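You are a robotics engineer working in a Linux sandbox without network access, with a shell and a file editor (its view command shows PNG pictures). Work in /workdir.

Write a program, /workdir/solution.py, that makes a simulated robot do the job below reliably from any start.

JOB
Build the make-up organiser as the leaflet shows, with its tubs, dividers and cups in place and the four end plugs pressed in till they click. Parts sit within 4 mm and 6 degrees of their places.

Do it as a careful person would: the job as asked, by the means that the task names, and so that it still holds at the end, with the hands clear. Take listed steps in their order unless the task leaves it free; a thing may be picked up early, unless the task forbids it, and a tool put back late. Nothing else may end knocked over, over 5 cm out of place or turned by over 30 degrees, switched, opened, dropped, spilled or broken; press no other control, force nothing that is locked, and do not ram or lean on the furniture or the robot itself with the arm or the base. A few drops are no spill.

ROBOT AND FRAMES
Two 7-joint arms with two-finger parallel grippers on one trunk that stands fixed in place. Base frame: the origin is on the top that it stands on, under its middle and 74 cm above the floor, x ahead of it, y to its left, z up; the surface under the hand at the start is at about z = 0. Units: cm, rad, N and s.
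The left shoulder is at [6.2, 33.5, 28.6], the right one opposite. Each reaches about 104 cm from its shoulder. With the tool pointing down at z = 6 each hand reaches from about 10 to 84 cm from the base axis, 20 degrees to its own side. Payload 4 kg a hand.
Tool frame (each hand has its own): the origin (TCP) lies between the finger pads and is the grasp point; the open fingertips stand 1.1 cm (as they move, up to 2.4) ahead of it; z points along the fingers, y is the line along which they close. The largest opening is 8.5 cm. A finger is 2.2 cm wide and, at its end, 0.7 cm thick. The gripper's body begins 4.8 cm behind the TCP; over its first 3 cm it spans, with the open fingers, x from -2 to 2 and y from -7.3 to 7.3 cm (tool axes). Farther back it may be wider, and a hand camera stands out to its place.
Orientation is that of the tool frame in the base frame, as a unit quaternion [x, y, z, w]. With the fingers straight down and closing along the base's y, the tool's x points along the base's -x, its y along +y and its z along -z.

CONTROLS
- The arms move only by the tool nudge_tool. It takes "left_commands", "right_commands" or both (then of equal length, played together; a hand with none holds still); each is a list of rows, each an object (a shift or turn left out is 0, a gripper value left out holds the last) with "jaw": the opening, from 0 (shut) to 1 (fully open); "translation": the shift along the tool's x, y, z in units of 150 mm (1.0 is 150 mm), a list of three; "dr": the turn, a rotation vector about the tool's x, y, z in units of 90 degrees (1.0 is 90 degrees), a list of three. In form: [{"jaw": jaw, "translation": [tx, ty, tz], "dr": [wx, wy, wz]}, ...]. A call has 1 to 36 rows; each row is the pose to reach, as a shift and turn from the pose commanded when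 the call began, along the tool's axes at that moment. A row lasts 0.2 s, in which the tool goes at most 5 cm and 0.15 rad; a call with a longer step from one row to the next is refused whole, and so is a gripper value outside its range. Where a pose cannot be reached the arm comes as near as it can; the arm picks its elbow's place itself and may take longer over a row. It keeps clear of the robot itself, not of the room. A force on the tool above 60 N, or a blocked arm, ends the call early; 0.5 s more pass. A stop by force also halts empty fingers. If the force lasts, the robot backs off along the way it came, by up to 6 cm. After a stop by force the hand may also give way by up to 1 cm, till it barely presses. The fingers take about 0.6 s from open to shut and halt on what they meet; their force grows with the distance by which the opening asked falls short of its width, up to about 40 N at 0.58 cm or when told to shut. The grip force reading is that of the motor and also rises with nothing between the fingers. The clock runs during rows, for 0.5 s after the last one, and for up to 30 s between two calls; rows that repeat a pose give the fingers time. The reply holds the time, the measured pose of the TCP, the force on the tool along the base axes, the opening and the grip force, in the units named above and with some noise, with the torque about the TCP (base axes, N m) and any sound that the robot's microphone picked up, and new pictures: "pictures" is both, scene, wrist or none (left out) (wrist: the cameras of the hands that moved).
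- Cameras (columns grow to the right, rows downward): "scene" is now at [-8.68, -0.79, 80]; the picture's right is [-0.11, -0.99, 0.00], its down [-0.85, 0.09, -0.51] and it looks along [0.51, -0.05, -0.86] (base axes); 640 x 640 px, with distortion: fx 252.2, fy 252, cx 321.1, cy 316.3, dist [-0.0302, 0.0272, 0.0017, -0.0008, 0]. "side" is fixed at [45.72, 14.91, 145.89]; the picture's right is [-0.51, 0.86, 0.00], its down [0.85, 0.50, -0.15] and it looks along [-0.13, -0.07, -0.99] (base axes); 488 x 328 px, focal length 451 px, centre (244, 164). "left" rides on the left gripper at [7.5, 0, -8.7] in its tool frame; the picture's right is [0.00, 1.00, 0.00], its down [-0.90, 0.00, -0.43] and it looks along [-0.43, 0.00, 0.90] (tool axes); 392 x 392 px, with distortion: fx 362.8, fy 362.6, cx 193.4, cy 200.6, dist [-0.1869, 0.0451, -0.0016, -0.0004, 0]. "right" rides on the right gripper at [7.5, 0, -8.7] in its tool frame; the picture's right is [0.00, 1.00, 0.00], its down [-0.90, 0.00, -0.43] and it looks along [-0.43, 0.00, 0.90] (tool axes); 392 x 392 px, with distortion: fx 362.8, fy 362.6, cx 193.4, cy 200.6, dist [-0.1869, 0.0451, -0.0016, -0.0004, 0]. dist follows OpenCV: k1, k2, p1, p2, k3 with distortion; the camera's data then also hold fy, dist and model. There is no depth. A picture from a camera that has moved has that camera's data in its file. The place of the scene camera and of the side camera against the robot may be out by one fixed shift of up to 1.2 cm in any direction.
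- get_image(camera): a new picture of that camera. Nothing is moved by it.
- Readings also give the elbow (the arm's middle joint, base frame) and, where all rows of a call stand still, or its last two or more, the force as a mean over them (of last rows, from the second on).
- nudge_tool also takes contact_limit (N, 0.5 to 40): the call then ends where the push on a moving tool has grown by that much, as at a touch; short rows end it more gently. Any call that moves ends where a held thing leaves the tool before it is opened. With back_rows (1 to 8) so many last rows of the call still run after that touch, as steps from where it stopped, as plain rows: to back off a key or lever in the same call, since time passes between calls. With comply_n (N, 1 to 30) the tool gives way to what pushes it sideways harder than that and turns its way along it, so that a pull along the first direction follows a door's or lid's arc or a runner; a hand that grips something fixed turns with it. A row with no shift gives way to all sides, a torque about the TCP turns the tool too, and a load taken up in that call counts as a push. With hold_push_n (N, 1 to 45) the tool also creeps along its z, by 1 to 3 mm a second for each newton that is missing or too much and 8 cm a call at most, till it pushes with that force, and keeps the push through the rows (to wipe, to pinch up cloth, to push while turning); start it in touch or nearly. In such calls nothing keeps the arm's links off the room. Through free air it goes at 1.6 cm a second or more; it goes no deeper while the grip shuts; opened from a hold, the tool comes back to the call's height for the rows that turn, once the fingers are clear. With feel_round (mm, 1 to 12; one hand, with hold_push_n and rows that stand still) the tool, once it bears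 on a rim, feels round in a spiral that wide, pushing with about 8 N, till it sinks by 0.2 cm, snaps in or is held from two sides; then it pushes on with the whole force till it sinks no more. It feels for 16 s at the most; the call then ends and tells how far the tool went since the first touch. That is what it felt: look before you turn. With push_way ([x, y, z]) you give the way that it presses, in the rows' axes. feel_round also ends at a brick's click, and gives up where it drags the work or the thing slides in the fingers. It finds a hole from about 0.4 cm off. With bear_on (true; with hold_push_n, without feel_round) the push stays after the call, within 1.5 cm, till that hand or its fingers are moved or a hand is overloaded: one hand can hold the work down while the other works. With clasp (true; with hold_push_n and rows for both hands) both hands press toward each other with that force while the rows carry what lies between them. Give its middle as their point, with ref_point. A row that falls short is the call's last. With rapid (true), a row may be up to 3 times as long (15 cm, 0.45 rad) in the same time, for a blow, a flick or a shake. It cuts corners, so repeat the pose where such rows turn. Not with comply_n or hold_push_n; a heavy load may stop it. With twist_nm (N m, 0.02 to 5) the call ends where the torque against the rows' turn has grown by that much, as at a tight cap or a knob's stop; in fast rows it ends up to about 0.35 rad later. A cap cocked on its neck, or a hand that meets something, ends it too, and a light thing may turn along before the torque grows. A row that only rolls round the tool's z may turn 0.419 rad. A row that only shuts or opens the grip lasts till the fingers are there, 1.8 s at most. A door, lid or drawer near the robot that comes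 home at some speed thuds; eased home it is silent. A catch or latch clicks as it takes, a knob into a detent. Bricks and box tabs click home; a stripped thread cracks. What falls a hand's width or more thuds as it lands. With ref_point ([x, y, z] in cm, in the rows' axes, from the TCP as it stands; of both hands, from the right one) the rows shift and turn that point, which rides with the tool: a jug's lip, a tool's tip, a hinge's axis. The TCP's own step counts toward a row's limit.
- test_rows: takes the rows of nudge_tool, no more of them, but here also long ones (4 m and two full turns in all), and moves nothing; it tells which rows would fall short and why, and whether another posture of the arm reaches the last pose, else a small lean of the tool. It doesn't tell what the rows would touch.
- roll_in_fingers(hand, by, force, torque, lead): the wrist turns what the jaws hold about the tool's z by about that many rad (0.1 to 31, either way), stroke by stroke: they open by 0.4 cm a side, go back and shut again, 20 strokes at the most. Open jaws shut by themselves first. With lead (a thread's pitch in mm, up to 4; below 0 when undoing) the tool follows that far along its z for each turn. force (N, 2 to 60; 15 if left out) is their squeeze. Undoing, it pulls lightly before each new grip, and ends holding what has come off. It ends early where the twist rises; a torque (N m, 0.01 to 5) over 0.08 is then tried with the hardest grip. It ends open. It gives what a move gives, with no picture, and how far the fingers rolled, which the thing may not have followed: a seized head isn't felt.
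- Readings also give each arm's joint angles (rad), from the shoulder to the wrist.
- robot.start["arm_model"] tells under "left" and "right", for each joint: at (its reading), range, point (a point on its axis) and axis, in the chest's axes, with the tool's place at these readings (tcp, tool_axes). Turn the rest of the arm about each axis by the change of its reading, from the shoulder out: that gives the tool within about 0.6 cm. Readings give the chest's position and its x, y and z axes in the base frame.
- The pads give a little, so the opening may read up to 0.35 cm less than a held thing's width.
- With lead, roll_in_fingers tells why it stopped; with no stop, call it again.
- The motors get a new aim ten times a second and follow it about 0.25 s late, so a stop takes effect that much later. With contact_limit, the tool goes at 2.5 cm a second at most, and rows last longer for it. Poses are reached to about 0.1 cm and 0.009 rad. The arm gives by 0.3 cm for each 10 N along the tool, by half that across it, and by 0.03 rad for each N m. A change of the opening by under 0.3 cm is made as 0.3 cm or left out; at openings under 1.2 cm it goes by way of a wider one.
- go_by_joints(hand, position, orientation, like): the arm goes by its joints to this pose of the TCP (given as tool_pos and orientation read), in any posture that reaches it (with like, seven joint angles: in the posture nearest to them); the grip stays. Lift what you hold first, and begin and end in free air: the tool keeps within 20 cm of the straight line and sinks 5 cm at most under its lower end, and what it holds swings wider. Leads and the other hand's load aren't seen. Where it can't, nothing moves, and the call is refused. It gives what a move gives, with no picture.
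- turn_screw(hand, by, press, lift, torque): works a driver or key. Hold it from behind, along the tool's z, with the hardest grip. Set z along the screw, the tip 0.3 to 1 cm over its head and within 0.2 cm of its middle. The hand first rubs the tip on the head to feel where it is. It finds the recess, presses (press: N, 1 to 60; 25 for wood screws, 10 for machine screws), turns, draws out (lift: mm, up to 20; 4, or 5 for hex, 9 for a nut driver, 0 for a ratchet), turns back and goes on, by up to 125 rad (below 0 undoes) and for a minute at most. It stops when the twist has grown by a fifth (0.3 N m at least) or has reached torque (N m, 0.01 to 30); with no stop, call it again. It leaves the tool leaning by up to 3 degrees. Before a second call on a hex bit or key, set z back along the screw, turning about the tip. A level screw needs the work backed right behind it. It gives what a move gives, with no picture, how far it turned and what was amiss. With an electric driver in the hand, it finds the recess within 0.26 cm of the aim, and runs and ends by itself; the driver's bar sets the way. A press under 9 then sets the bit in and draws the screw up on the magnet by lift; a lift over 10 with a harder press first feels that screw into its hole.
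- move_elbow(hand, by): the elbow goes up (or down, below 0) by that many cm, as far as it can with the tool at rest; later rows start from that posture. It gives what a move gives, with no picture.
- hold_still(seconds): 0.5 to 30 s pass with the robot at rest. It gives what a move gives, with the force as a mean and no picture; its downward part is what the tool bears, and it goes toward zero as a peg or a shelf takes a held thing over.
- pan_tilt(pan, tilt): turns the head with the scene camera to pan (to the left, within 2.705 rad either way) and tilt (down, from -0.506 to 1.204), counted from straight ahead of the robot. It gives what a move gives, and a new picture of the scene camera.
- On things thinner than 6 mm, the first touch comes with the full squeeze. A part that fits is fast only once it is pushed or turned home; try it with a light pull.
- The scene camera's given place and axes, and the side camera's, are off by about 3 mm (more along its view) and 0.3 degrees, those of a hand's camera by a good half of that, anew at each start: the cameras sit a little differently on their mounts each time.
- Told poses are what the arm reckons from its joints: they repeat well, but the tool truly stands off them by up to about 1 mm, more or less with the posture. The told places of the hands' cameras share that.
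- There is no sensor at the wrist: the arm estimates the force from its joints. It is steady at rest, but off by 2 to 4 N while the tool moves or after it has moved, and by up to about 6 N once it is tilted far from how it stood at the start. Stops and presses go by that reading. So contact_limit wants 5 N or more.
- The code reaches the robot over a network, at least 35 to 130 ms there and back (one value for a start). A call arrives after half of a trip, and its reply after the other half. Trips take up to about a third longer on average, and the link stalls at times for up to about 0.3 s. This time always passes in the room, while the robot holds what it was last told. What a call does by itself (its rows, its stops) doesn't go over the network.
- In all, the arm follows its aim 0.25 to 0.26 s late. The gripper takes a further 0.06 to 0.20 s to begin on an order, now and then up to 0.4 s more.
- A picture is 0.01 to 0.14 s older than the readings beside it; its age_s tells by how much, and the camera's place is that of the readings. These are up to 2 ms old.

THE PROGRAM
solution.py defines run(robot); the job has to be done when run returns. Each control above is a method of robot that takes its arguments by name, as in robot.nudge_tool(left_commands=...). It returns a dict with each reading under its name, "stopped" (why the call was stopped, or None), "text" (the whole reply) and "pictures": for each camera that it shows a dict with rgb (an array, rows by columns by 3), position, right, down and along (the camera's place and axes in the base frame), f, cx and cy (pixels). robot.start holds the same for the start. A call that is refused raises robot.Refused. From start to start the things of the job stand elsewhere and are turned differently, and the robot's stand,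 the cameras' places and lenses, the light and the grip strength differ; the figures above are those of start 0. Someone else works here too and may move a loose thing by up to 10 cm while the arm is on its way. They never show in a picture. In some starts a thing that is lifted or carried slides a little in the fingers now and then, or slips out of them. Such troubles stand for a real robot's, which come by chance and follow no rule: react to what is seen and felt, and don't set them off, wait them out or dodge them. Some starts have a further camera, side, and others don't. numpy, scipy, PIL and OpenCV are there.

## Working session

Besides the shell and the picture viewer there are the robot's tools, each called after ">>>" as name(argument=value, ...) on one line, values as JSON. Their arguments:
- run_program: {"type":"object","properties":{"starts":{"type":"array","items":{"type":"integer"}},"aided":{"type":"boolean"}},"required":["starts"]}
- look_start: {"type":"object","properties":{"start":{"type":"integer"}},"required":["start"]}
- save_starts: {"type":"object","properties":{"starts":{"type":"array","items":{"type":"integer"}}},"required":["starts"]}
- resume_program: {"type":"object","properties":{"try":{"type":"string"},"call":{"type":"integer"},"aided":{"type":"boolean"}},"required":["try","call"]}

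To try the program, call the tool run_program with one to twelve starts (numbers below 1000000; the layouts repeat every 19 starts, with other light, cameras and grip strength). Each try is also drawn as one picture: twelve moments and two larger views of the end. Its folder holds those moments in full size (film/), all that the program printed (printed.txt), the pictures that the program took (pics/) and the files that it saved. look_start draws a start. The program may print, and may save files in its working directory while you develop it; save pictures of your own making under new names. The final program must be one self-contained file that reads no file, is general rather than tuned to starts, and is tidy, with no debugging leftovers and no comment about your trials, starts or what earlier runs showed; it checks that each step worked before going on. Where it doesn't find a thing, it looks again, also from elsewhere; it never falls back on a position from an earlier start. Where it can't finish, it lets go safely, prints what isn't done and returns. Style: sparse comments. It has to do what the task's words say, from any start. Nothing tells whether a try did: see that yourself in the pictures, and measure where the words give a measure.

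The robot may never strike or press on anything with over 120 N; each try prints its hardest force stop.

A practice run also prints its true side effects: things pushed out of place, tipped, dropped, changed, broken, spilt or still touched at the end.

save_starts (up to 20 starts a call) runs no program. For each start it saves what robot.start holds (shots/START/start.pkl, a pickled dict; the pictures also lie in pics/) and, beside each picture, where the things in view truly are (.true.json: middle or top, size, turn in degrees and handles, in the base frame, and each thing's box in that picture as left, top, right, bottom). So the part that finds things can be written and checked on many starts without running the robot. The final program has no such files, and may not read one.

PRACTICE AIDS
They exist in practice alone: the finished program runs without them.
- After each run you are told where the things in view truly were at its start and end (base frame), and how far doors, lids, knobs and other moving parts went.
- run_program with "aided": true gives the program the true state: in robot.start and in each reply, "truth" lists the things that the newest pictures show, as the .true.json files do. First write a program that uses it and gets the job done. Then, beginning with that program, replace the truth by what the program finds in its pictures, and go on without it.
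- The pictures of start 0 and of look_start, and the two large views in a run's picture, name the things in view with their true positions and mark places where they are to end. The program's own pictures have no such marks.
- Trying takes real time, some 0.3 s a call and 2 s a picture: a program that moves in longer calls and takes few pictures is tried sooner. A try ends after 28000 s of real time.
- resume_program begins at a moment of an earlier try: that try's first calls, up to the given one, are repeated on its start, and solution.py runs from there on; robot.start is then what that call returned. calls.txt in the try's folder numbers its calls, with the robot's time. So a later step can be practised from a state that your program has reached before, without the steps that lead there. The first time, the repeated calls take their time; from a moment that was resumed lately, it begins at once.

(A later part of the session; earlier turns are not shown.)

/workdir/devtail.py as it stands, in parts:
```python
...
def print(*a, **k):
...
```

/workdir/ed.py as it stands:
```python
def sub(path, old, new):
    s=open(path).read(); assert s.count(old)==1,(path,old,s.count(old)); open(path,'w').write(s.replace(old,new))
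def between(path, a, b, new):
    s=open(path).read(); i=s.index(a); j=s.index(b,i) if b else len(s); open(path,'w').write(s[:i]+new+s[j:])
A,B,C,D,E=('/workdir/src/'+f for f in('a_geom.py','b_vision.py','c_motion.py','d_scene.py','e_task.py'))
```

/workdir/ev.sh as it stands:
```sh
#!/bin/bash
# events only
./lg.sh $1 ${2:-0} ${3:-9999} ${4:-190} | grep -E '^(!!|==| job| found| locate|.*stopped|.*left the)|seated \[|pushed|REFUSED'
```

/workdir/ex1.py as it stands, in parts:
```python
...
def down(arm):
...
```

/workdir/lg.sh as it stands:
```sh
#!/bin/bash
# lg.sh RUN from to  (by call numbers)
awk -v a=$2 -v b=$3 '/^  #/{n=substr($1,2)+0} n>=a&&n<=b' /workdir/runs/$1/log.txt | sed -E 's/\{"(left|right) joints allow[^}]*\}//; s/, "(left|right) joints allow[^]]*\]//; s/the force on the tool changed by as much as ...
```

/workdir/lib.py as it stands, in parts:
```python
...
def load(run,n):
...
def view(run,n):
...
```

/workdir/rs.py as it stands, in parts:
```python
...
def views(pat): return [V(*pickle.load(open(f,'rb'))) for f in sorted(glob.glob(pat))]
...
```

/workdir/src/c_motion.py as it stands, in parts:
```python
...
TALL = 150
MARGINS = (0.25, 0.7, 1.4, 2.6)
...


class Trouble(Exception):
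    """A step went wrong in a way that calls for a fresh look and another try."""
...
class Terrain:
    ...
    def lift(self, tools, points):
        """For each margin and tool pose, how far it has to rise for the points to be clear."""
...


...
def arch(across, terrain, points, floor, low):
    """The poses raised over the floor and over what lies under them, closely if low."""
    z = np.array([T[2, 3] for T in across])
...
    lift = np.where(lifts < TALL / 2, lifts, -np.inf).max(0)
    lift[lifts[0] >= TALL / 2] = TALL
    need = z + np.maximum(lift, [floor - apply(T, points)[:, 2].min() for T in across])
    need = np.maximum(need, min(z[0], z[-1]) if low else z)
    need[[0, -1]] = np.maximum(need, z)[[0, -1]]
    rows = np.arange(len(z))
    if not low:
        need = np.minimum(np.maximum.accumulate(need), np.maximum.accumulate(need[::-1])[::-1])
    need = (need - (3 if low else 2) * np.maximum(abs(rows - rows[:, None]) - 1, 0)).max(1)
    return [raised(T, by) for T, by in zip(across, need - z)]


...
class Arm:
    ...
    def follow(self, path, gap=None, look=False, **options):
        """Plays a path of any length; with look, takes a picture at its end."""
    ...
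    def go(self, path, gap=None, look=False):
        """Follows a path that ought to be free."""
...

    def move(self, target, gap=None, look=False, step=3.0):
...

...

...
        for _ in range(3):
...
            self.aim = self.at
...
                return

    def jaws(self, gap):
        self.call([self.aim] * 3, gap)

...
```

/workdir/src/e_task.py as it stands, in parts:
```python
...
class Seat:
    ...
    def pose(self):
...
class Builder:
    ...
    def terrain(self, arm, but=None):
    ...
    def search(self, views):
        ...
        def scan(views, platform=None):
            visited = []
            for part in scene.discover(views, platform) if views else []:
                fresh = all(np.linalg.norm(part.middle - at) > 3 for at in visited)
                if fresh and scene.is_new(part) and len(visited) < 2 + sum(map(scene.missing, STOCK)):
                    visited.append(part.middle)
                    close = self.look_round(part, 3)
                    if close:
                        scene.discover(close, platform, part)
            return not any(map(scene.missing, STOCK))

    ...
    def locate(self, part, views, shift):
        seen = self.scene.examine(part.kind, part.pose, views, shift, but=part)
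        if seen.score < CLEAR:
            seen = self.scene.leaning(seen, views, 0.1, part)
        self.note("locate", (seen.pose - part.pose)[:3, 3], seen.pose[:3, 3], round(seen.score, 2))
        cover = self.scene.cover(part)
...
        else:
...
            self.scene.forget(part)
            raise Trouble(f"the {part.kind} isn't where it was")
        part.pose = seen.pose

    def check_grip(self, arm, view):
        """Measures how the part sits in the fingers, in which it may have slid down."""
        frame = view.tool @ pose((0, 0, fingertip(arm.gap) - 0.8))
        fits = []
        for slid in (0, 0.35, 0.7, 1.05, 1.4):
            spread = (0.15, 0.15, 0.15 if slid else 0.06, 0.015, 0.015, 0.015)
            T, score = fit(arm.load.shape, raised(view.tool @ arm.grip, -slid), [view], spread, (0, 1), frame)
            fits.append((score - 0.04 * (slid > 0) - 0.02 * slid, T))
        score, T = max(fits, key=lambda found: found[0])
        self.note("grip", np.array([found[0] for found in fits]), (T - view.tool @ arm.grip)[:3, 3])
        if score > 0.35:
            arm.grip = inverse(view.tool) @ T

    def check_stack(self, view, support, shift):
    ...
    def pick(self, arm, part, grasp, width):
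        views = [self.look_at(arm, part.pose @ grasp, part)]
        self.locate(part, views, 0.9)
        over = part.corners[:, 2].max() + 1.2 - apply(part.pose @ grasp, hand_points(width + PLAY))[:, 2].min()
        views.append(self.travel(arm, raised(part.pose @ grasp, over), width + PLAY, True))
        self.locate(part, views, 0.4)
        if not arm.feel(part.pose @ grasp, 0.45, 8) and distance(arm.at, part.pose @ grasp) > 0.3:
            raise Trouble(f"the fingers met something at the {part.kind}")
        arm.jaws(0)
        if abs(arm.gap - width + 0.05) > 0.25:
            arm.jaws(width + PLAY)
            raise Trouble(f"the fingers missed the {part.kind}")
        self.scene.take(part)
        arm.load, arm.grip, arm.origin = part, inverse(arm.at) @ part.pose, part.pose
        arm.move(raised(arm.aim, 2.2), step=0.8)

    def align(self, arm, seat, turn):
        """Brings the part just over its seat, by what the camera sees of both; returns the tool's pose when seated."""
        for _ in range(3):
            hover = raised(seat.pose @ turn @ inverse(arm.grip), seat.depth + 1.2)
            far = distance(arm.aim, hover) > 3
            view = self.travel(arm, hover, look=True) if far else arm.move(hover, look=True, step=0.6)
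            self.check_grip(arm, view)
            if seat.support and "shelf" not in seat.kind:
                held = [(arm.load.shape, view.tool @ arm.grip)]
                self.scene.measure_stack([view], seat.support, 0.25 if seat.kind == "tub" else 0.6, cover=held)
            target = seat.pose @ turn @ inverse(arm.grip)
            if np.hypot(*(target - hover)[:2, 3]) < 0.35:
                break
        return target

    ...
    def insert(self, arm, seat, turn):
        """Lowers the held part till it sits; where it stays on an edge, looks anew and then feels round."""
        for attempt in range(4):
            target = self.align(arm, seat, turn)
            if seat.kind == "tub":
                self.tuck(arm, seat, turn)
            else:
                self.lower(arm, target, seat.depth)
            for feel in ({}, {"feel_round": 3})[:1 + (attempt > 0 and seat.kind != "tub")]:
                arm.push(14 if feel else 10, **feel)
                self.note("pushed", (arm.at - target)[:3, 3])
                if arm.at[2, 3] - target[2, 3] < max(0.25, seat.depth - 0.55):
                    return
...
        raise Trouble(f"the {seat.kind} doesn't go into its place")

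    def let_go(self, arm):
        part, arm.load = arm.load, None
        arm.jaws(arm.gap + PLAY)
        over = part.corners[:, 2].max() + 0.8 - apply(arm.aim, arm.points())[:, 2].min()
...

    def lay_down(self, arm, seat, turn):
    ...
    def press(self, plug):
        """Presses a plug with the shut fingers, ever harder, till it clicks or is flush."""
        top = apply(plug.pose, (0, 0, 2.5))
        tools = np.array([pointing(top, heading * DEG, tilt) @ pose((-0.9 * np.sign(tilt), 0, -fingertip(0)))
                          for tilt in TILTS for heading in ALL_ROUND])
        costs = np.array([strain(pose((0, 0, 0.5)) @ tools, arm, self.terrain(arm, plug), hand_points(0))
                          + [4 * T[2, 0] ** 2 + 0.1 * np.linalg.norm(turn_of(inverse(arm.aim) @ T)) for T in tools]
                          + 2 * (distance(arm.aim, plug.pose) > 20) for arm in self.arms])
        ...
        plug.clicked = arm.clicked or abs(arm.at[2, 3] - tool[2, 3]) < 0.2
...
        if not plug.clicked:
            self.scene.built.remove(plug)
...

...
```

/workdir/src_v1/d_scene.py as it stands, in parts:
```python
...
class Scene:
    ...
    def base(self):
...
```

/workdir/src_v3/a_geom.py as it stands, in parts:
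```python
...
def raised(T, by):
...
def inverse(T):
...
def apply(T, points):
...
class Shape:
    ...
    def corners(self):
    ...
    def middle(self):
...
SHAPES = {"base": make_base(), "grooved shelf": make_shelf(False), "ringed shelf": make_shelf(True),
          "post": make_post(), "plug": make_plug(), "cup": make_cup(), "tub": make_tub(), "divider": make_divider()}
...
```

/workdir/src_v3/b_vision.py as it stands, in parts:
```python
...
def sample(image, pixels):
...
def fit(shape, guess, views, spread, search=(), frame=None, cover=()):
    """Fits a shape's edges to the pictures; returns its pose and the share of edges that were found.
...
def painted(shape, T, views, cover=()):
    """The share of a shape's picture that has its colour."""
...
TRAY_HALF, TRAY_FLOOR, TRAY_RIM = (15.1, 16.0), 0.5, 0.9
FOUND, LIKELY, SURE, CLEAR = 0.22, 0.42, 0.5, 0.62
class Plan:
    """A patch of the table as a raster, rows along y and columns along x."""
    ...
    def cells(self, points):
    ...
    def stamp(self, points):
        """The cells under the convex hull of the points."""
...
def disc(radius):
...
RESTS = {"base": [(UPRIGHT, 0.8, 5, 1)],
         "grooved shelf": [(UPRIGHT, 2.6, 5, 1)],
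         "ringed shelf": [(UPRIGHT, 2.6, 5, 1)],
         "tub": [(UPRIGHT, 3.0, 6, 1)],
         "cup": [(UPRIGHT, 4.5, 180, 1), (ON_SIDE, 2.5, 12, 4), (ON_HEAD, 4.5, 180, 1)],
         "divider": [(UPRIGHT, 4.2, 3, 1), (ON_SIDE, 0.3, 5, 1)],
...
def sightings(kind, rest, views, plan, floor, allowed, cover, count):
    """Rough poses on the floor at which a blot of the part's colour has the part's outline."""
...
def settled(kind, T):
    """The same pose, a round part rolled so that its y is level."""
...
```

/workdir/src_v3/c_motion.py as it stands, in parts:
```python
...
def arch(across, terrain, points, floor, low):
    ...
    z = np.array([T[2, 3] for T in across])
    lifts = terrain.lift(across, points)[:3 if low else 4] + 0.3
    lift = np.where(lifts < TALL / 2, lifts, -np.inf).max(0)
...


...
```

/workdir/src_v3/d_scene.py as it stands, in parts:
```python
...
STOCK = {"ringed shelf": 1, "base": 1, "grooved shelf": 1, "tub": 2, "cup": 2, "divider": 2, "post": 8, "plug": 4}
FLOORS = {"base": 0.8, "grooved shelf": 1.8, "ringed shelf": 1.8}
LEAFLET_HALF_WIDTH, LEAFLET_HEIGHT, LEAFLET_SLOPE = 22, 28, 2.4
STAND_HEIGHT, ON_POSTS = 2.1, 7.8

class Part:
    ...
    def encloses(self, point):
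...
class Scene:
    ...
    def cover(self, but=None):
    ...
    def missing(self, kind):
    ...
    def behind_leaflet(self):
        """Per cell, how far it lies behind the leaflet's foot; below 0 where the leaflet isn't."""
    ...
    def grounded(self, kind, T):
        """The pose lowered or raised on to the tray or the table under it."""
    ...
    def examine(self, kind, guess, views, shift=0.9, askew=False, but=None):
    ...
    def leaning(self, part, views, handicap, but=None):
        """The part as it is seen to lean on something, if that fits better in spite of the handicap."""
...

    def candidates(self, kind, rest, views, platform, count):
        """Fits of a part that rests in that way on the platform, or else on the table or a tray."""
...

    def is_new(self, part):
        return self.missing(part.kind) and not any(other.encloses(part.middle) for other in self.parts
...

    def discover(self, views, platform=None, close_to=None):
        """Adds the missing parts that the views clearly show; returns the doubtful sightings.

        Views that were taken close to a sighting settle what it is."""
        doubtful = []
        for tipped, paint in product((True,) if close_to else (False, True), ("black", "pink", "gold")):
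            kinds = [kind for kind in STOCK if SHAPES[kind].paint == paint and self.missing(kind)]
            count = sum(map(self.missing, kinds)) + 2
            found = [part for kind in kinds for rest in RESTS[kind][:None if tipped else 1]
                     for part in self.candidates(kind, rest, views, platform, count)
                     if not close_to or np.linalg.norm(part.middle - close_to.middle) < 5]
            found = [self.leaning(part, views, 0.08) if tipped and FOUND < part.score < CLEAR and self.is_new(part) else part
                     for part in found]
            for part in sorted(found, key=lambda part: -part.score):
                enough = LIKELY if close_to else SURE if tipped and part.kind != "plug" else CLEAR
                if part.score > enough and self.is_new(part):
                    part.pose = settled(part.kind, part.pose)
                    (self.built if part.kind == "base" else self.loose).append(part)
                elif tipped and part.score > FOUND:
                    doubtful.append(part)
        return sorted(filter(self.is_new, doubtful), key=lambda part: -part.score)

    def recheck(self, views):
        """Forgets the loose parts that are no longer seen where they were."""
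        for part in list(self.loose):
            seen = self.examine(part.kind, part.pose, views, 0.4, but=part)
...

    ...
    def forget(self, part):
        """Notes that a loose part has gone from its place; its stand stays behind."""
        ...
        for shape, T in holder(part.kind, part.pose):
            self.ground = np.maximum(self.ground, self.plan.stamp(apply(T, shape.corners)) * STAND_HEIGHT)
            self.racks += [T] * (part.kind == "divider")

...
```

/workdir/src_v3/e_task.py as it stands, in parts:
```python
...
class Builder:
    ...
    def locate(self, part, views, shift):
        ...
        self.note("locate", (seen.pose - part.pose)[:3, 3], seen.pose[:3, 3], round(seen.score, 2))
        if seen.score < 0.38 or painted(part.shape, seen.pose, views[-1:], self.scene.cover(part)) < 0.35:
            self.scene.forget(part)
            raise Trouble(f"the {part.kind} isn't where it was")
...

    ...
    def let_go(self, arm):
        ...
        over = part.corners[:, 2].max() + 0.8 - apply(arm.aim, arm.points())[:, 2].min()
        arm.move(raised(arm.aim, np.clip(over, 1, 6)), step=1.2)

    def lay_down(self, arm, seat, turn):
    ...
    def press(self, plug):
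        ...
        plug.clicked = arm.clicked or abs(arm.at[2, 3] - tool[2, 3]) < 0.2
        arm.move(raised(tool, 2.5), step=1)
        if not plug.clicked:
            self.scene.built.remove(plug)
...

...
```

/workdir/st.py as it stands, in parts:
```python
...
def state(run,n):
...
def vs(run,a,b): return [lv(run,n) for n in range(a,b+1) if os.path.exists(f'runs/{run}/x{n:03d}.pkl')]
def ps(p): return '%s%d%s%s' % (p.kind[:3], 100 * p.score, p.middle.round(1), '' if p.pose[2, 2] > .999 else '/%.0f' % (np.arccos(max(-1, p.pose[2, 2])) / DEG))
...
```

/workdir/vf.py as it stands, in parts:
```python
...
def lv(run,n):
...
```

View /workdir/v/o.png

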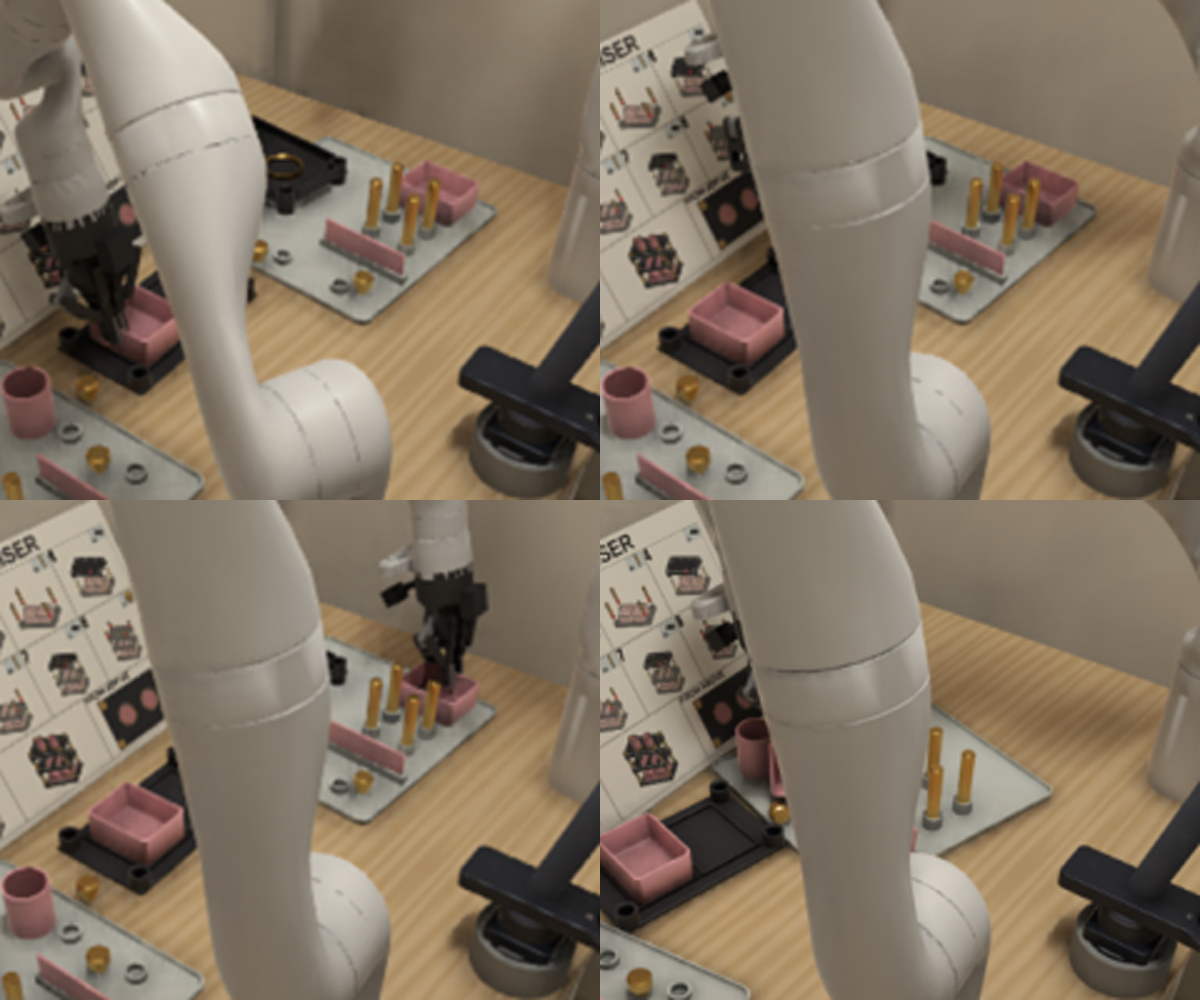

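```bash
cd /workdir && python - <<'EOF'
from ed import *
sub(C,"lifts = terrain.lift(across, points)[:3 if low else 4] + 0.3","lifts = terrain.lift(across, points)[:3 if low else 4] + (0.3 + SAG * low)")
sub(C,"MARGINS = (0.25, 0.7, 1.4, 2.6)\n","MARGINS = (0.25, 0.7, 1.4, 2.6)\nSAG = 1.4  # room for a held part to slide down in the fingers\n")
sub(C,'''    def jaws(self, gap):''','''    def rise(self, by):
        """Goes straight up. A push leaves the commanded pose below the measured one, so it may take more than one go."""
        target = raised(self.at, by)
        for _ in range(3):
            self.follow(between(self.aim, target, 1.2))
            self.aim = self.at
            if self.at[2, 3] > target[2, 3] - 0.5:
                return

    def jaws(self, gap):''')
sub(E,"        arm.move(raised(arm.aim, np.clip(over, 1, 6)), step=1.2)\n","        arm.rise(np.clip(over, 1, 6) + 0.5)\n")
sub(E,"        arm.move(raised(tool, 2.5), step=1)\n","        arm.rise(3.5)\n")
sub(E,"""                    return
        raise Trouble(f"the {seat.kind} doesn't go into its place")""","""                    return
            arm.rise(1.4)
        raise Trouble(f"the {seat.kind} doesn't go into its place")""")
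sub(E,"""        if seen.score < 0.38 or painted(part.shape, seen.pose, views[-1:], self.scene.cover(part)) < 0.35:
""","""        cover = self.scene.cover(part)
        if part.kind in FLOORS:  # seen from close by, black shines grey
            latest = fit(part.shape, seen.pose, views[-1:], (0.1, 0.1, 0.1, 0.01, 0.01, 0.01), cover=cover)[1]
        else:
            latest = painted(part.shape, seen.pose, views[-1:], cover)
        if min(seen.score, latest) < 0.37:
""")
EOF
cat runs/015_start*/log.txt | awk '/^== /{k=$2} /    grip \[/{s=$0; gsub(/[\[\]]/," ",s); split(s,a," "); m=-1; for(i=2;i<=6;i++) if(a[i]+0>m){m=a[i]+0;j=i-2}; printf "%s %.2f %d\n",k,m,j}' | sort -k1,1 -k2,2n | awk '{n[$1]++; if(n[$1]<=6) lo[$1]=lo[$1]" "$2; if($3>0) sl[$1]=sl[$1]" "$3"/"$2} END{for(k in n) print k,n[k],"lowest",lo[k],"slides",sl[k]}'; for s in 1 7 11 12 13 14 15 16 17 18; do awk '/^== /{k=substr($2,1,3)} /pushed \[/{s=$0; gsub(/[\[\]]/," ",s); split(s,a," "); if(a[4]>0.2) printf "%s%.2f ",k,a[4]}' runs/015_start$s/log.txt; echo; done
```

```text
divider 21 lowest  0.43 0.65 0.66 0.66 0.67 0.69 slides  4/0.43
tub 22 lowest  0.43 0.53 0.57 0.62 0.63 0.63 slides  1/0.63 1/0.63 2/0.65 1/0.67
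grooved 10 lowest  0.60 0.63 0.67 0.67 0.68 0.68 slides 
ringed 9 lowest  0.68 0.68 0.70 0.76 0.77 0.78 slides 
cup 12 lowest  0.71 0.72 0.73 0.74 0.74 0.76 slides 
recover 2 lowest  0.22 0.33 slides 
post 83 lowest  0.40 0.45 0.51 0.52 0.52 0.53 slides 
plug 44 lowest  -0.02 0.01 0.18 0.18 0.19 0.20 slides  2/0.01 2/0.20 4/0.28 4/0.32 3/0.33 4/0.33 1/0.60
plu0.50 plu0.46 plu0.41 plu0.42 
plu0.52 plu0.51 plu0.53 
plu0.51 plu0.45 plu0.46 
pos0.27 plu0.46 plu0.42 plu0.40 plu0.44 
pos0.21 plu0.52 plu0.76 plu0.76 plu0.97 plu0.80 plu0.51 plu0.73 plu0.95 plu0.74 plu1.00 plu0.77 plu1.07 plu1.03 plu0.38 plu0.57 
pos1.46 pos1.51 plu0.46 plu0.67 plu0.64 plu0.50 
tub0.59 pos1.53 pos1.61 plu0.53 plu0.58 plu0.40 
plu0.52 plu0.48 plu0.40 plu0.36 

plu0.55 plu0.55 plu0.58 plu0.55 
```

```bash
cd /workdir && ./ev.sh 015_start13 286 465 170 | grep -v -E '^ locate|recover'; ./lg.sh 015_start14 152 168 150 | grep -v '^ grip'; ./ev.sh 015_start14 167 275 170 | grep -v -E '^ locate|recover|pushed|seated|job|=='; ./ev.sh 015_start12 160 200 170 | grep -v -E '^ locate|recover'
```

```text
!! Trouble: the right arm was held up: out of reach.
 found v294-306 on None: DOUBT MISSING []
== plug after call 306
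 job right plu69[39.4 -36.2 1.7] tilt 15 in part 15
 pushed [.05 .16 .76]
 pushed [.06 .02 .97]
 pushed [.07 -.17 .8 ]
 #321 1087/1542s r n18 {lim10} at [47.67 17.94 24.65] F [. -1. 1.] gap .00 q3 -.8 {'row 5: the held thing left the tool; the commanded pose is now the measured one'}
!! Trouble: the part slipped out of the fingers.
 #322 1089/1546s r n32 at [47.61 15.82 24.98] F [1. . -1.] gap .00 q3 -.8 {'row 6: the held thing left the tool; the commanded pose is now the measured one'}
 found v326-339 on None: DOUBT MISSING ['plug']
 found v341-348 on ringed shelf: DOUBT plu53[48.5 18.5 20.9]/89 plu40[48.4 18.4 20.8]/10 MISSING ['plug']
 found v350-353 on ringed shelf: DOUBT plu40[48.4 18.5 21. ]/5 MISSING ['plug']
 found v341-348 on None: DOUBT plu43[52.9 36.4 1.7]/68 plu40[52.6 35.9 1.8]/90 plu38[52.9 36. 1.7]/180 plu31[72.5 29.4 1.3]/90 MISSING ['plug']
 found v354-357 on None: DOUBT MISSING ['plug']
 found v358-373 on None: DOUBT MISSING ['plug']
== plug after call 373
 job left plu68[22.6 26.1 1.2] tilt 25 in part 25
 pushed [.09 -.06 .51]
 seated [-.03 .05 .66] .78
!! Trouble: the left arm was held up: out of reach.
 found v394-406 on None: DOUBT MISSING ['plug']
 found v409-414 on ringed shelf: DOUBT plu48[48.4 18.5 20.9]/88 plu38[48.5 18.4 20.8]/11 plu30[48.4 18.6 20.8]/58 MISSING ['plug']
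 found v416-419 on ringed shelf: plu45[48.4 18.4 20.9]/6 DOUBT MISSING []
== plug after call 419
 job left plu45[48.4 18.4 20.9]/6 tilt 6 in part 0
 pushed [.06 -.13 .73]
 pushed [.03 .09 .95]
 pushed [.02 -.05 .74]
 pushed [. -.02 1. ]
 pushed [.03 -.17 .77]
 pushed [.09 .04 1.07]
 pushed [.12 -.24 1.03]
!! Trouble: the plug doesn't go into its place.
 found v448-460 on None: DOUBT MISSING []
== plug after call 460
 job right plu45[19.1 -6.7 1.2] tilt 15 in part 15
!! Trouble: the plug isn't where it was.
 #152 560/962s l n22 at [31.88 -1.54 14.79] F [1. -. -1.] gap 8.48 q3 -.1 
 locate [-.36 .19 -. ] [29.56 -.69 .07] .58
 #153 563/968s l n8 at [29.93 -.83 8.03] F [1. -. -1.] gap 1.60 q3 -.1 
 locate [-.16 .03 .01] [29.4 -.66 .09] .59
 #154 566/972s l n10 {lim8} at [29.78 -.79 4.85] F [1. . -2.] gap 1.60 q3 -.1 
 #155 568/979s l n3 at [29.63 -1.07 4.89] F [-1. -4. -2.] gap .40 q3 -.1 
 #156 569/987s l n4 at [29.81 -.84 7.1 ] F [. -1. -4.] gap .40 q3 -.1 
 #157 573/999s l n19 at [45.66 12.04 17.3 ] F [. -2. -2.] gap .40 q3 -.0 
 fit40 check_grip v[157] d [.06 -.09 . ] r [.2 .1 .1] s .41 at [45.51 12.51 12.48]
 fit41 measure_stack v[157] d [-.08 .06 .01] r [. . -.] s .71 at [46.3 15.68 7.91]
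 #158 577/1008s l n14 {lim10} at [45.6 11.92 15.61] F [. -. 2.] gap .40 q3 -.0 
 #159 578/1015s l n5 {'hold_push_n': 10} at [45.68 11.86 15.58] F [-. . 9.] gap .40 q3 -.0 
 pushed [.16 -.06 -.34]
 #160 580/1021s l n3 at [45.67 11.87 15.57] F [. -1. -1.] gap 1.68 q3 -.0 
 #161 581/1023s l n2 at [45.57 11.92 16.72] F [. -1. -3.] gap 1.68 q3 -.0 
 #162 583/1026s l n8 at [47.13 11.94 24.1 ] F [. . -2.] gap 8.52 q3 -.0 
 fit42 measure_stack v[162] d [.03 .02 . ] r [-. . -.] s .73 at [46.34 15.7 7.9 ]
 fit43 measure_seated v[162] d [-.06 -.19 -.67] r [-.1 -.1 -.5] s .27 at [45.3 12.25 9.03]
 seated [-.2 -. -.67] .27
 #163 588/1032s l n16 at [44.22 11.76 24.38] F [. -1. -2.] gap 8.52 q3 .1 
 #164 594/1039s l n30 at [46.26 13.04 24.42] F [-1. -1. -2.] gap 8.52 q3 -.5 
 #165 596/1043s l n9 at [46.51 13.1 24.47] F [. -1. -2.] gap 8.52 q3 -.5 
 #166 603/1050s l n31 at [46.23 12. 24.48] F [. . -2.] gap 8.52 q3 .1 
 #167 609/1057s l n25 at [46.06 11.29 24.57] F [. -1. -1.] gap 8.52 q3 .5 
 fit44 measure_stack v[162, 163, 165, 167] d [. -.04 . ] r [. . -.1] s .70 at [46.34 15.66 7.9 ]
 fit45 measure_seated v[162, 163, 165, 167] d [-.19 -.29 -.22] r [-.9 -2.5 -.4] s .39 at [45.25 12.08 9.48]
 seated [-.33 .1 -.22] .39
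!! Trouble: the divider doesn't sit in its place.
== recover after call 167
 #168 615/1061s l n25 at [45.02 42.98 31.94] F [. -1. -1.] gap 8.52 q3 .3 
!! Trouble: the divider doesn't sit in its place.
 found v170-182 on None: DOUBT MISSING ['divider']
 found v185-190 on grooved shelf: div52[45.4 11.5 11.8] DOUBT MISSING []
 #252 879/1362s r n24 at [43.39 1.62 19.76] F [1. 1. .] gap .00 q3 -.6 {'row 16: the held thing left the tool; the commanded pose is now the measured one'}
!! Trouble: the part slipped out of the fingers.
 found v254-267 on None: pos63[40.7 -.3 4.3] DOUBT MISSING []
 seated [.01 .08 .15] .83
== post after call 160
 job left pos71[27.3 40. 4.7] tilt 25 in part 25
 #167 579/896s l n36 at [35.21 20.92 12.74] F [-2. 2. .] gap .00 q3 -.3 {'row 21: the held thing left the tool; the commanded pose is now the measured one'}
!! Trouble: the part slipped out of the fingers.
 found v169-181 on None: pos50[36.4 29.3 1.3]/90 DOUBT MISSING []
== post after call 181
 job right pos62[20.2 -29.7 4.7] tilt 25 in part 25
 pushed [.02 .16 .02]
 seated [.01 .01 .03] .73
== post after call 192
 job left pos70[21.7 39.9 4.8] tilt 25 in part 25
```

```bash
cd /workdir && ./lg.sh 015_start13 307 321 150; ls runs/015_start13/x3[01]*.pkl runs/015_start13/x4[123]*.pkl | sed 's/.*x//;s/.pkl//' | paste -sd' '; cat vf.py
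```

```text
 #307 1036/1445s r n16 at [39.16 -35.68 13.39] F [-2. . .] gap 8.51 q3 .0 
 locate [.07 -.15 . ] [39.47 -36.35 .45] .63
 #308 1039/1447s r n9 at [39.68 -36.86 6.62] F [-2. . -.] gap 3.83 q3 -.0 
 locate [.02 -.12 .01] [39.5 -36.47 .46] .62
 #309 1041/1449s r n7 {lim8} at [39.61 -36.92 4.28] F [-1. -2. .] gap 3.83 q3 -.0 
 #310 1042/1450s r n3 at [39.69 -36.99 4.46] F [-. -1. 3.] gap 2.36 q3 -.0 
 #311 1044/1451s r n4 at [39.7 -36.97 6.5 ] F [-2. -1. -2.] gap 2.36 q3 -.0 
 #312 1050/1458s r n31 at [44.63 -2.49 25.07] F [. -. -1.] gap 2.32 q3 -.6 
 #313 1056/1463s r n23 at [47.63 18.03 25.35] F [-. -2. -2.] gap 2.32 q3 -.9 
 fit81 check_grip v[313] d [. .01 . ] r [. .1 -. ] s .19 at [48.17 18.17 21.35]
 grip [.19 .13 .06 .09 .09] [-.01 .01 -. ]
 fit82 measure_stack v[313] d [.08 -.13 . ] r [-. . .5] s .74 at [44.28 7.69 16.8 ]
 #314 1059/1469s r n18 {lim10} at [47.7 18.03 23.88] F [-1. -. 1.] gap 2.29 q3 -.9 {"row 14: touch"}
 #315 1061/1473s r n5 {'hold_push_n': 10} at [47.75 18.14 23.76] F [-1. -1. 10.] gap 2.29 q3 -.9 
 pushed [.05 .16 .76]
 #316 1062/1477s r n6 at [47.63 17.85 24.66] F [2. . -2.] gap 2.29 q3 -.9 
 fit83 check_grip v[316] d [-.01 .01 -. ] r [.1 .1 -. ] s .18 at [48.13 17.94 20.66]
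 grip [.18 .18 .14 .14 .06] [-. . .]
 fit84 measure_stack v[316] d [.07 -.01 -. ] r [. . .] s .74 at [44.35 7.68 16.8 ]
 #317 1065/1484s r n18 {lim10} at [47.75 17.95 24.05] F [1. -. 2.] gap 2.29 q3 -.9 {"row 11: touch"}
 #318 1067/1488s r n5 {'hold_push_n': 10} at [47.82 18. 23.97] F [2. -1. 10.] gap 2.29 q3 -.9 
 pushed [.06 .02 .97]
 #319 1084/1532s r n5 {'hold_push_n': 14, 'feel_round': 3} at [47.83 17.81 23.8 ] F [-2. 2. 7.] gap 2.23 q3 -.9 {'the right tool went since the first 
 pushed [.07 -.17 .8 ]
 #320 1086/1537s r n6 at [47.85 17.8 24.78] F [. -1. -1.] gap 2.23 q3 -.9 
 fit85 check_grip v[320] d [-.11 .11 -.01] r [.3 . -.1] s .18 at [48.45 18.02 20.81]
 grip [.18 .08 .06 . .05] [.09 .11 .03]
 fit86 measure_stack v[320] d [-.07 .03 . ] r [. . -.1] s .74 at [44.28 7.71 16.8 ]
 #321 1087/1542s r n18 {lim10} at [47.67 17.94 24.65] F [. -1. 1.] gap .00 q3 -.8 {'row 5: the held thing left the tool; the commanded pose is now the
!! Trouble: the part slipped out of the fingers.
== recover after call 321
301 302 303 304 305 306 307 308 313 316 410 411 414 416 418 419 420 421 426 429 433 437
"""vf.py RUN fit numbers... : overlays"""
from dev import *
def lv(run,n):
    p,d,h,m,c=pickle.load(open(f'runs/{run}/x{n:03d}.pkl','rb')); cam=Camera(); cam.mount,cam.cast=m,c
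    v=View({**d,'pictures':{h:p}},h,cam); v.n=n; v.d=d; return v
def mk(d):
    s=Shape(); s.__dict__.update(d); return s
def fits(run): return pickle.load(open(f'runs/{run}/fits.pkl','rb'))
if __name__=='__main__':
    import os; os.system('rm -f v/o.png'); run=sys.argv[1]; F=fits(run); ims=[]; lab=[]
    for a in sys.argv[2:]:
        if a[0]=='v' and not os.path.exists('runs/%s/x%03d.pkl'%(run,int(a[1:]))): print('no',a); continue
        if a[0]=='v': v=lv(run,int(a[1:])); ims.append(draw(v,[])); lab.append(a); continue
        vs,sh,g,T,cov=F[int(a)]; v=lv(run,vs[-1]); im=draw(v,[])
        for U,col in((T,(0,255,0)),):
            for q in outline(mk(sh),U,v,[(mk(c),W) for c,W in cov],np.eye(4))[0]: cv2.circle(im,tuple(np.round((q+.5)*2-.5).astype(int)),2,col,-1)
        ims.append(im); lab.append('fit%s v%d'%(a,vs[-1]))
    n=len(ims); mont(ims,min(n,2 if n<5 else 3),784 if n<3 else 620 if n<5 else 500,'v/o.png',lab)
```

```bash
cd /workdir && python vf.py 015_start13 v307 v308 81 v416 v420 v426
```

```text
(no output)
```

View /workdir/v/o.png

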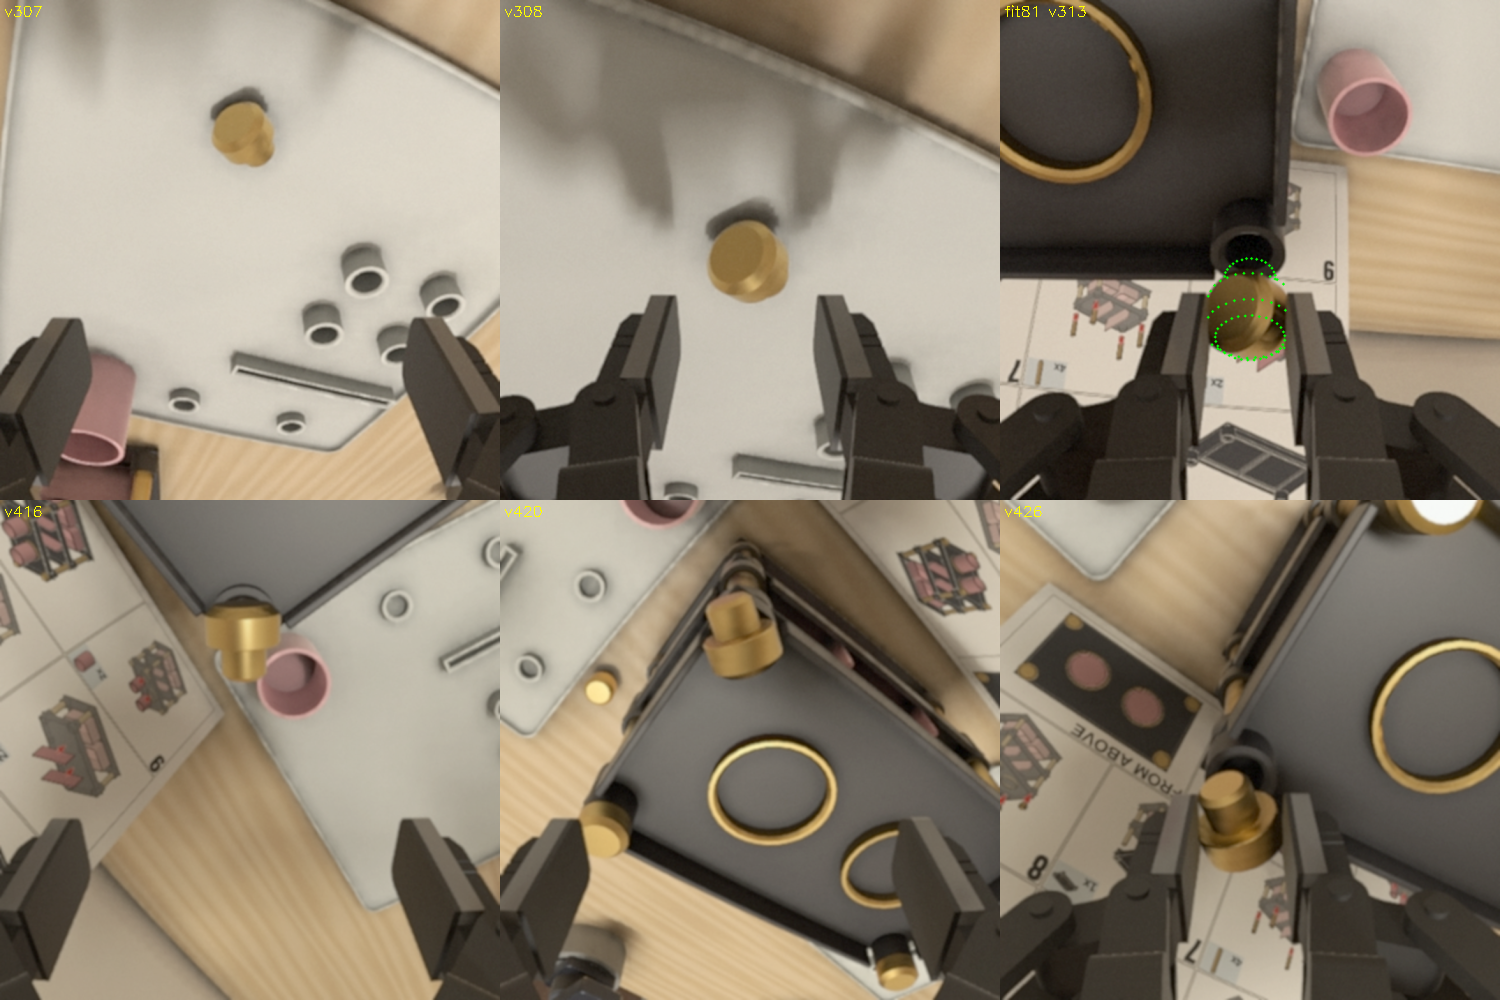

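```bash
cd /workdir && for s in 014_start0 014_start2 014_start4 014_start5 014_start6 014_start8 014_start9 014_start10 015_start1 015_start7 015_start11 015_start12 015_start13 015_start14 015_start15 015_start16 015_start18; do echo -n "$s "; awk '/ job /{k=substr($3,1,3); if(k=="plu") printf "| "} k=="plu"&&/locate/{printf "L%s ",$NF} k=="plu"&&/    grip \[/{s=$0; gsub(/[\[\]]/," ",s); split(s,a," "); printf "g%s@%s ",a[2],g} /gap/{for(i=1;i<NF;i++) if($i=="gap") g=$(i+1)}' runs/$s/log.txt | sed 's/0\././g' | cut -c1-260; echo; done | grep -v '^$'
```

```text
014_start0 
014_start2 | L.85 L.76 g.63@2.49 | L.81 L.73 g.59@2.49 | L.66 L.67 g.62@2.44 | L.7 L.69 g.53@2.49 
014_start4 | L.85 L.78 g.6@2.48 | | L.83 L.73 
014_start5 | L.84 L.8 g.55@2.48 | L.84 L.76 g.7@2.45 | L.87 L.79 | L.82 L.28 | L.84 L.75 g.66@2.48 | L.57 L.58 g.53@2.45 
014_start6 | L.78 L.75 g.62@2.48 | | | L.7 L.7 g.5@2.40 | L.77 L.71 g.62@2.44 | L.76 L.72 g.52@2.48 
014_start8 | L.86 L.6 | L.88 L.8 g.64@2.48 | L.72 L.68 g.56@2.48 | L.77 L.67 g.57@2.48 
014_start9 
014_start10 
015_start1 | L.86 L.86 g.66@2.48 | L.81 L.81 g.75@2.48 | L.78 L.79 g.58@2.44 | L.83 L.82 g.62@2.48 
015_start7 | L.85 L.85 g.66@2.48 | L.87 L.82 g.69@2.48 | L.87 L.82 g.58@2.48 
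015_start11 | L.88 L.87 g.75@2.48 | L.89 L.81 g.59@2.48 | L.89 L.81 g.59@2.43 | L.85 L.87 g.6@2.48 
015_start12 | L.9 L.85 g.7@2.49 | L.84 L.85 g.67@2.43 | L.89 L.88 g.71@2.49 | L.76 L.69 g.54@2.43 
015_start13 | L.84 L.83 g.63@2.48 | L.84 L.8 g.65@2.45 g.22@2.45 | L.63 L.62 g.19@2.32 g.18@2.29 g.18@2.23 | L.81 L.76 g.71@2.45 | L.51 L.49 g.25@2.59 g.19@2.59 g.25@2.56 g.27@2.56 g.33@2.56 | L.34 | L.78 L.78 g.47@2.48 | L.78 L.8 g.81@2.45 
015_start14 | L.89 L.81 g.51@2.48 | L.87 L.82 g.64@2.48 | L.8 L.63 g-.05@2.48 g-.04@2.48 | L.46 L.58 g-.02@2.48 | L.59 L.68 g.66@2.44 
015_start15 | L.8 L.84 g.65@2.47 | L.88 L.32 | L.85 L.85 g.67@2.47 | L.64 L.64 g.62@2.43 
015_start16 | L.88 L.86 g.65@2.50 | L.88 L.82 g.66@2.50 | L.86 L.84 g.61@2.50 | L.86 L.8 g.62@2.43 
015_start18 | L.86 L.87 g.59@2.48 | L.88 L.8 g.62@2.48 | L.65 L.77 g.7@2.44 | L.85 L.67 g.56@2.48 
```

```bash
cd /workdir && python - <<'EOF'
from ed import *
between(D,'    def candidates(','    def is_new(','''    def candidates(self, kind, rest, views, platform, near, count):
        """Fits of a part that rests in that way on the platform, or else on the table or a tray."""
        allowed, floors = self.behind_leaflet() < 0, [TRAY_FLOOR / 2]
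        if platform:
            allowed = cv2.dilate(self.plan.stamp(platform.corners), disc(2))
            floors = platform.pose[2, 3] + FLOORS[platform.kind] + np.array([ON_POSTS] if kind in FLOORS else [0, ON_RIM])
        plan = Plan(near.middle[:2] - 16, near.middle[:2] + 16) if near else self.plan
        allowed = sample(allowed, self.plan.cells(np.dstack([plan.x, plan.y])))
        for floor in floors:
            for guesses in sightings(kind, rest, views, plan, floor, allowed, self.cover(), count):
                fits = [self.examine(kind, T if platform else self.grounded(kind, T), views) for T in guesses]
                part = max(fits, key=lambda part: part.score)
                if platform and part.score > FOUND:
                    yield self.leaning(part, views, 0.03)
                elif not any(base.encloses(part.middle * (1, 1, 0)) for base in self.built[:1]):
                    yield part

''')
between(D,'    def discover(','    def recheck(','''    def discover(self, views, platform=None, close_to=None):
        """Adds the missing parts that the views clearly show; returns the doubtful sightings.

        Only views taken close to a sighting settle a doubt, or tell how a plug rests."""
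        doubtful = []
        for tipped, paint in product((True,) if close_to else (False, True), ("black", "pink", "gold")):
            kinds = [kind for kind in STOCK if SHAPES[kind].paint == paint and self.missing(kind)]
            count = 2 + sum(map(self.missing, kinds)) * (not close_to)
            found = [part for kind in kinds for rest in RESTS[kind][:None if tipped else 1] if tipped or kind != "plug"
                     for part in self.candidates(kind, rest, views, platform, close_to or platform, count)]
            if close_to:
                found += [self.examine(close_to.kind, close_to.pose, views)] * (close_to.kind in kinds)
                found = [part for part in found if np.linalg.norm(part.middle - close_to.middle) < 5]
            found = [self.leaning(part, views, 0.08) if tipped and FOUND < part.score < CLEAR and self.is_new(part)
                     and (close_to or part.kind != "plug") else part for part in found]
            for part in sorted(found, key=lambda part: -part.score):
                enough = LIKELY if close_to else np.inf if part.kind == "plug" else SURE if tipped else CLEAR
                if part.score > enough and self.is_new(part):
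                    part.pose = settled(part.kind, part.pose)
                    (self.built if part.kind == "base" else self.loose).append(part)
                elif tipped and part.score > FOUND:
                    doubtful.append(part)
        return sorted(filter(self.is_new, doubtful), key=lambda part: -part.score)

''')
sub(D,"STAND_HEIGHT, ON_POSTS = 2.1, 7.8","ON_POSTS, ON_RIM = 7.8, 1.6")
sub(D,"self.ground = np.maximum(self.ground, self.plan.stamp(apply(T, shape.corners)) * STAND_HEIGHT)","corners = apply(T, shape.corners)\n            self.ground = np.maximum(self.ground, self.plan.stamp(corners) * corners[:, 2].max())")
sub(E,'''            visited = []
            for part in scene.discover(views, platform) if views else []:
                fresh = all(np.linalg.norm(part.middle - at) > 3 for at in visited)
                if fresh and scene.is_new(part) and len(visited) < 2 + sum(map(scene.missing, STOCK)):
''','''            doubtful = scene.discover(views, platform) if views else []
            visited, most = [], 2 + sum(map(scene.missing, STOCK))
            for part in doubtful:
                if scene.is_new(part) and len(visited) < most and all(np.linalg.norm(part.middle - at) > 2 for at in visited):
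''')
sub(E,'''        if score > 0.35:
            arm.grip = inverse(view.tool) @ T
''','''        if score > 0.36:
            arm.grip = inverse(view.tool) @ T
        return score > (0.36 if arm.load.kind == "plug" else 0.22)
''')
sub(E,'''"""Measures how the part sits in the fingers, in which it may have slid down."""''','''"""Measures how the part sits in the fingers, in which it may have slid down; tells whether it is held as planned."""''')
sub(E,'''            self.check_grip(arm, view)
''','''            if not self.check_grip(arm, view) and seat.support:
                raise Trouble(f"the {seat.kind} sits askew in the fingers")
''')
sub(E,'''        arm.load, arm.grip, arm.origin = part, inverse(arm.at) @ part.pose, part.pose
''','''        centred = pose((inverse(arm.at) @ part.pose @ grasp)[:3, 3] * (1, 0, 1))
        arm.load, arm.grip, arm.origin = part, centred @ inverse(grasp), part.pose
''')
EOF
cat > a_.py <<'EOF'
from st import *
import time
# rest discrimination in close views
for run,st_,ns,plat,T in (('015_start13',306,(307,308),0,None),('015_start13',306,(307,),0,None)):
    b=state(run,st_); sc=b.scene; V=[lv(run,n) for n in ns]
    p=min([q for q in sc.loose if q.kind=='plug'],key=lambda q:q.middle[1]); sc.forget(p); t=time.time()
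    d=sc.discover(V,None,p); print(ns,[ps(q) for q in sc.loose if q.kind=='plug'],round(time.time()-t,1))
b=state('015_start13',391); sc=b.scene
for ns,close in (((409,414),0),((416,419),1),((350,353),1)):
    t=time.time(); n=len(sc.loose); d=sc.discover(vs('015_start13',*ns),sc.top,first if close else None)
    if not close: first=d[0]
    print(ns,[ps(q) for q in sc.loose[n:]],[ps(q) for q in d[:4]],round(time.time()-t,1)); del sc.loose[n:]
EOF
python a_.py
```

```text
(307, 308) ['plu73[32.9 19.8  1.2]', 'plu68[22.6 26.1  1.2]', 'plu78[ 39.2 -36.    1.7]/68'] 2.5
(307,) ['plu73[32.9 19.8  1.2]', 'plu68[22.6 26.1  1.2]', 'plu75[ 39.2 -36.    1.7]/68'] 1.2
(409, 414) [] ['plu47[48.4 18.5 20.9]/88', 'plu46[48.4 18.5 20.9]/88', 'plu38[48.4 18.4 20.8]/11', 'plu37[48.4 18.6 20.5]/12'] 25.0
(416, 419) ['plu65[48.4 18.5 21. ]/88'] [] 17.2
(350, 353) ['plu65[48.4 18.5 20.9]/88'] [] 16.3
```

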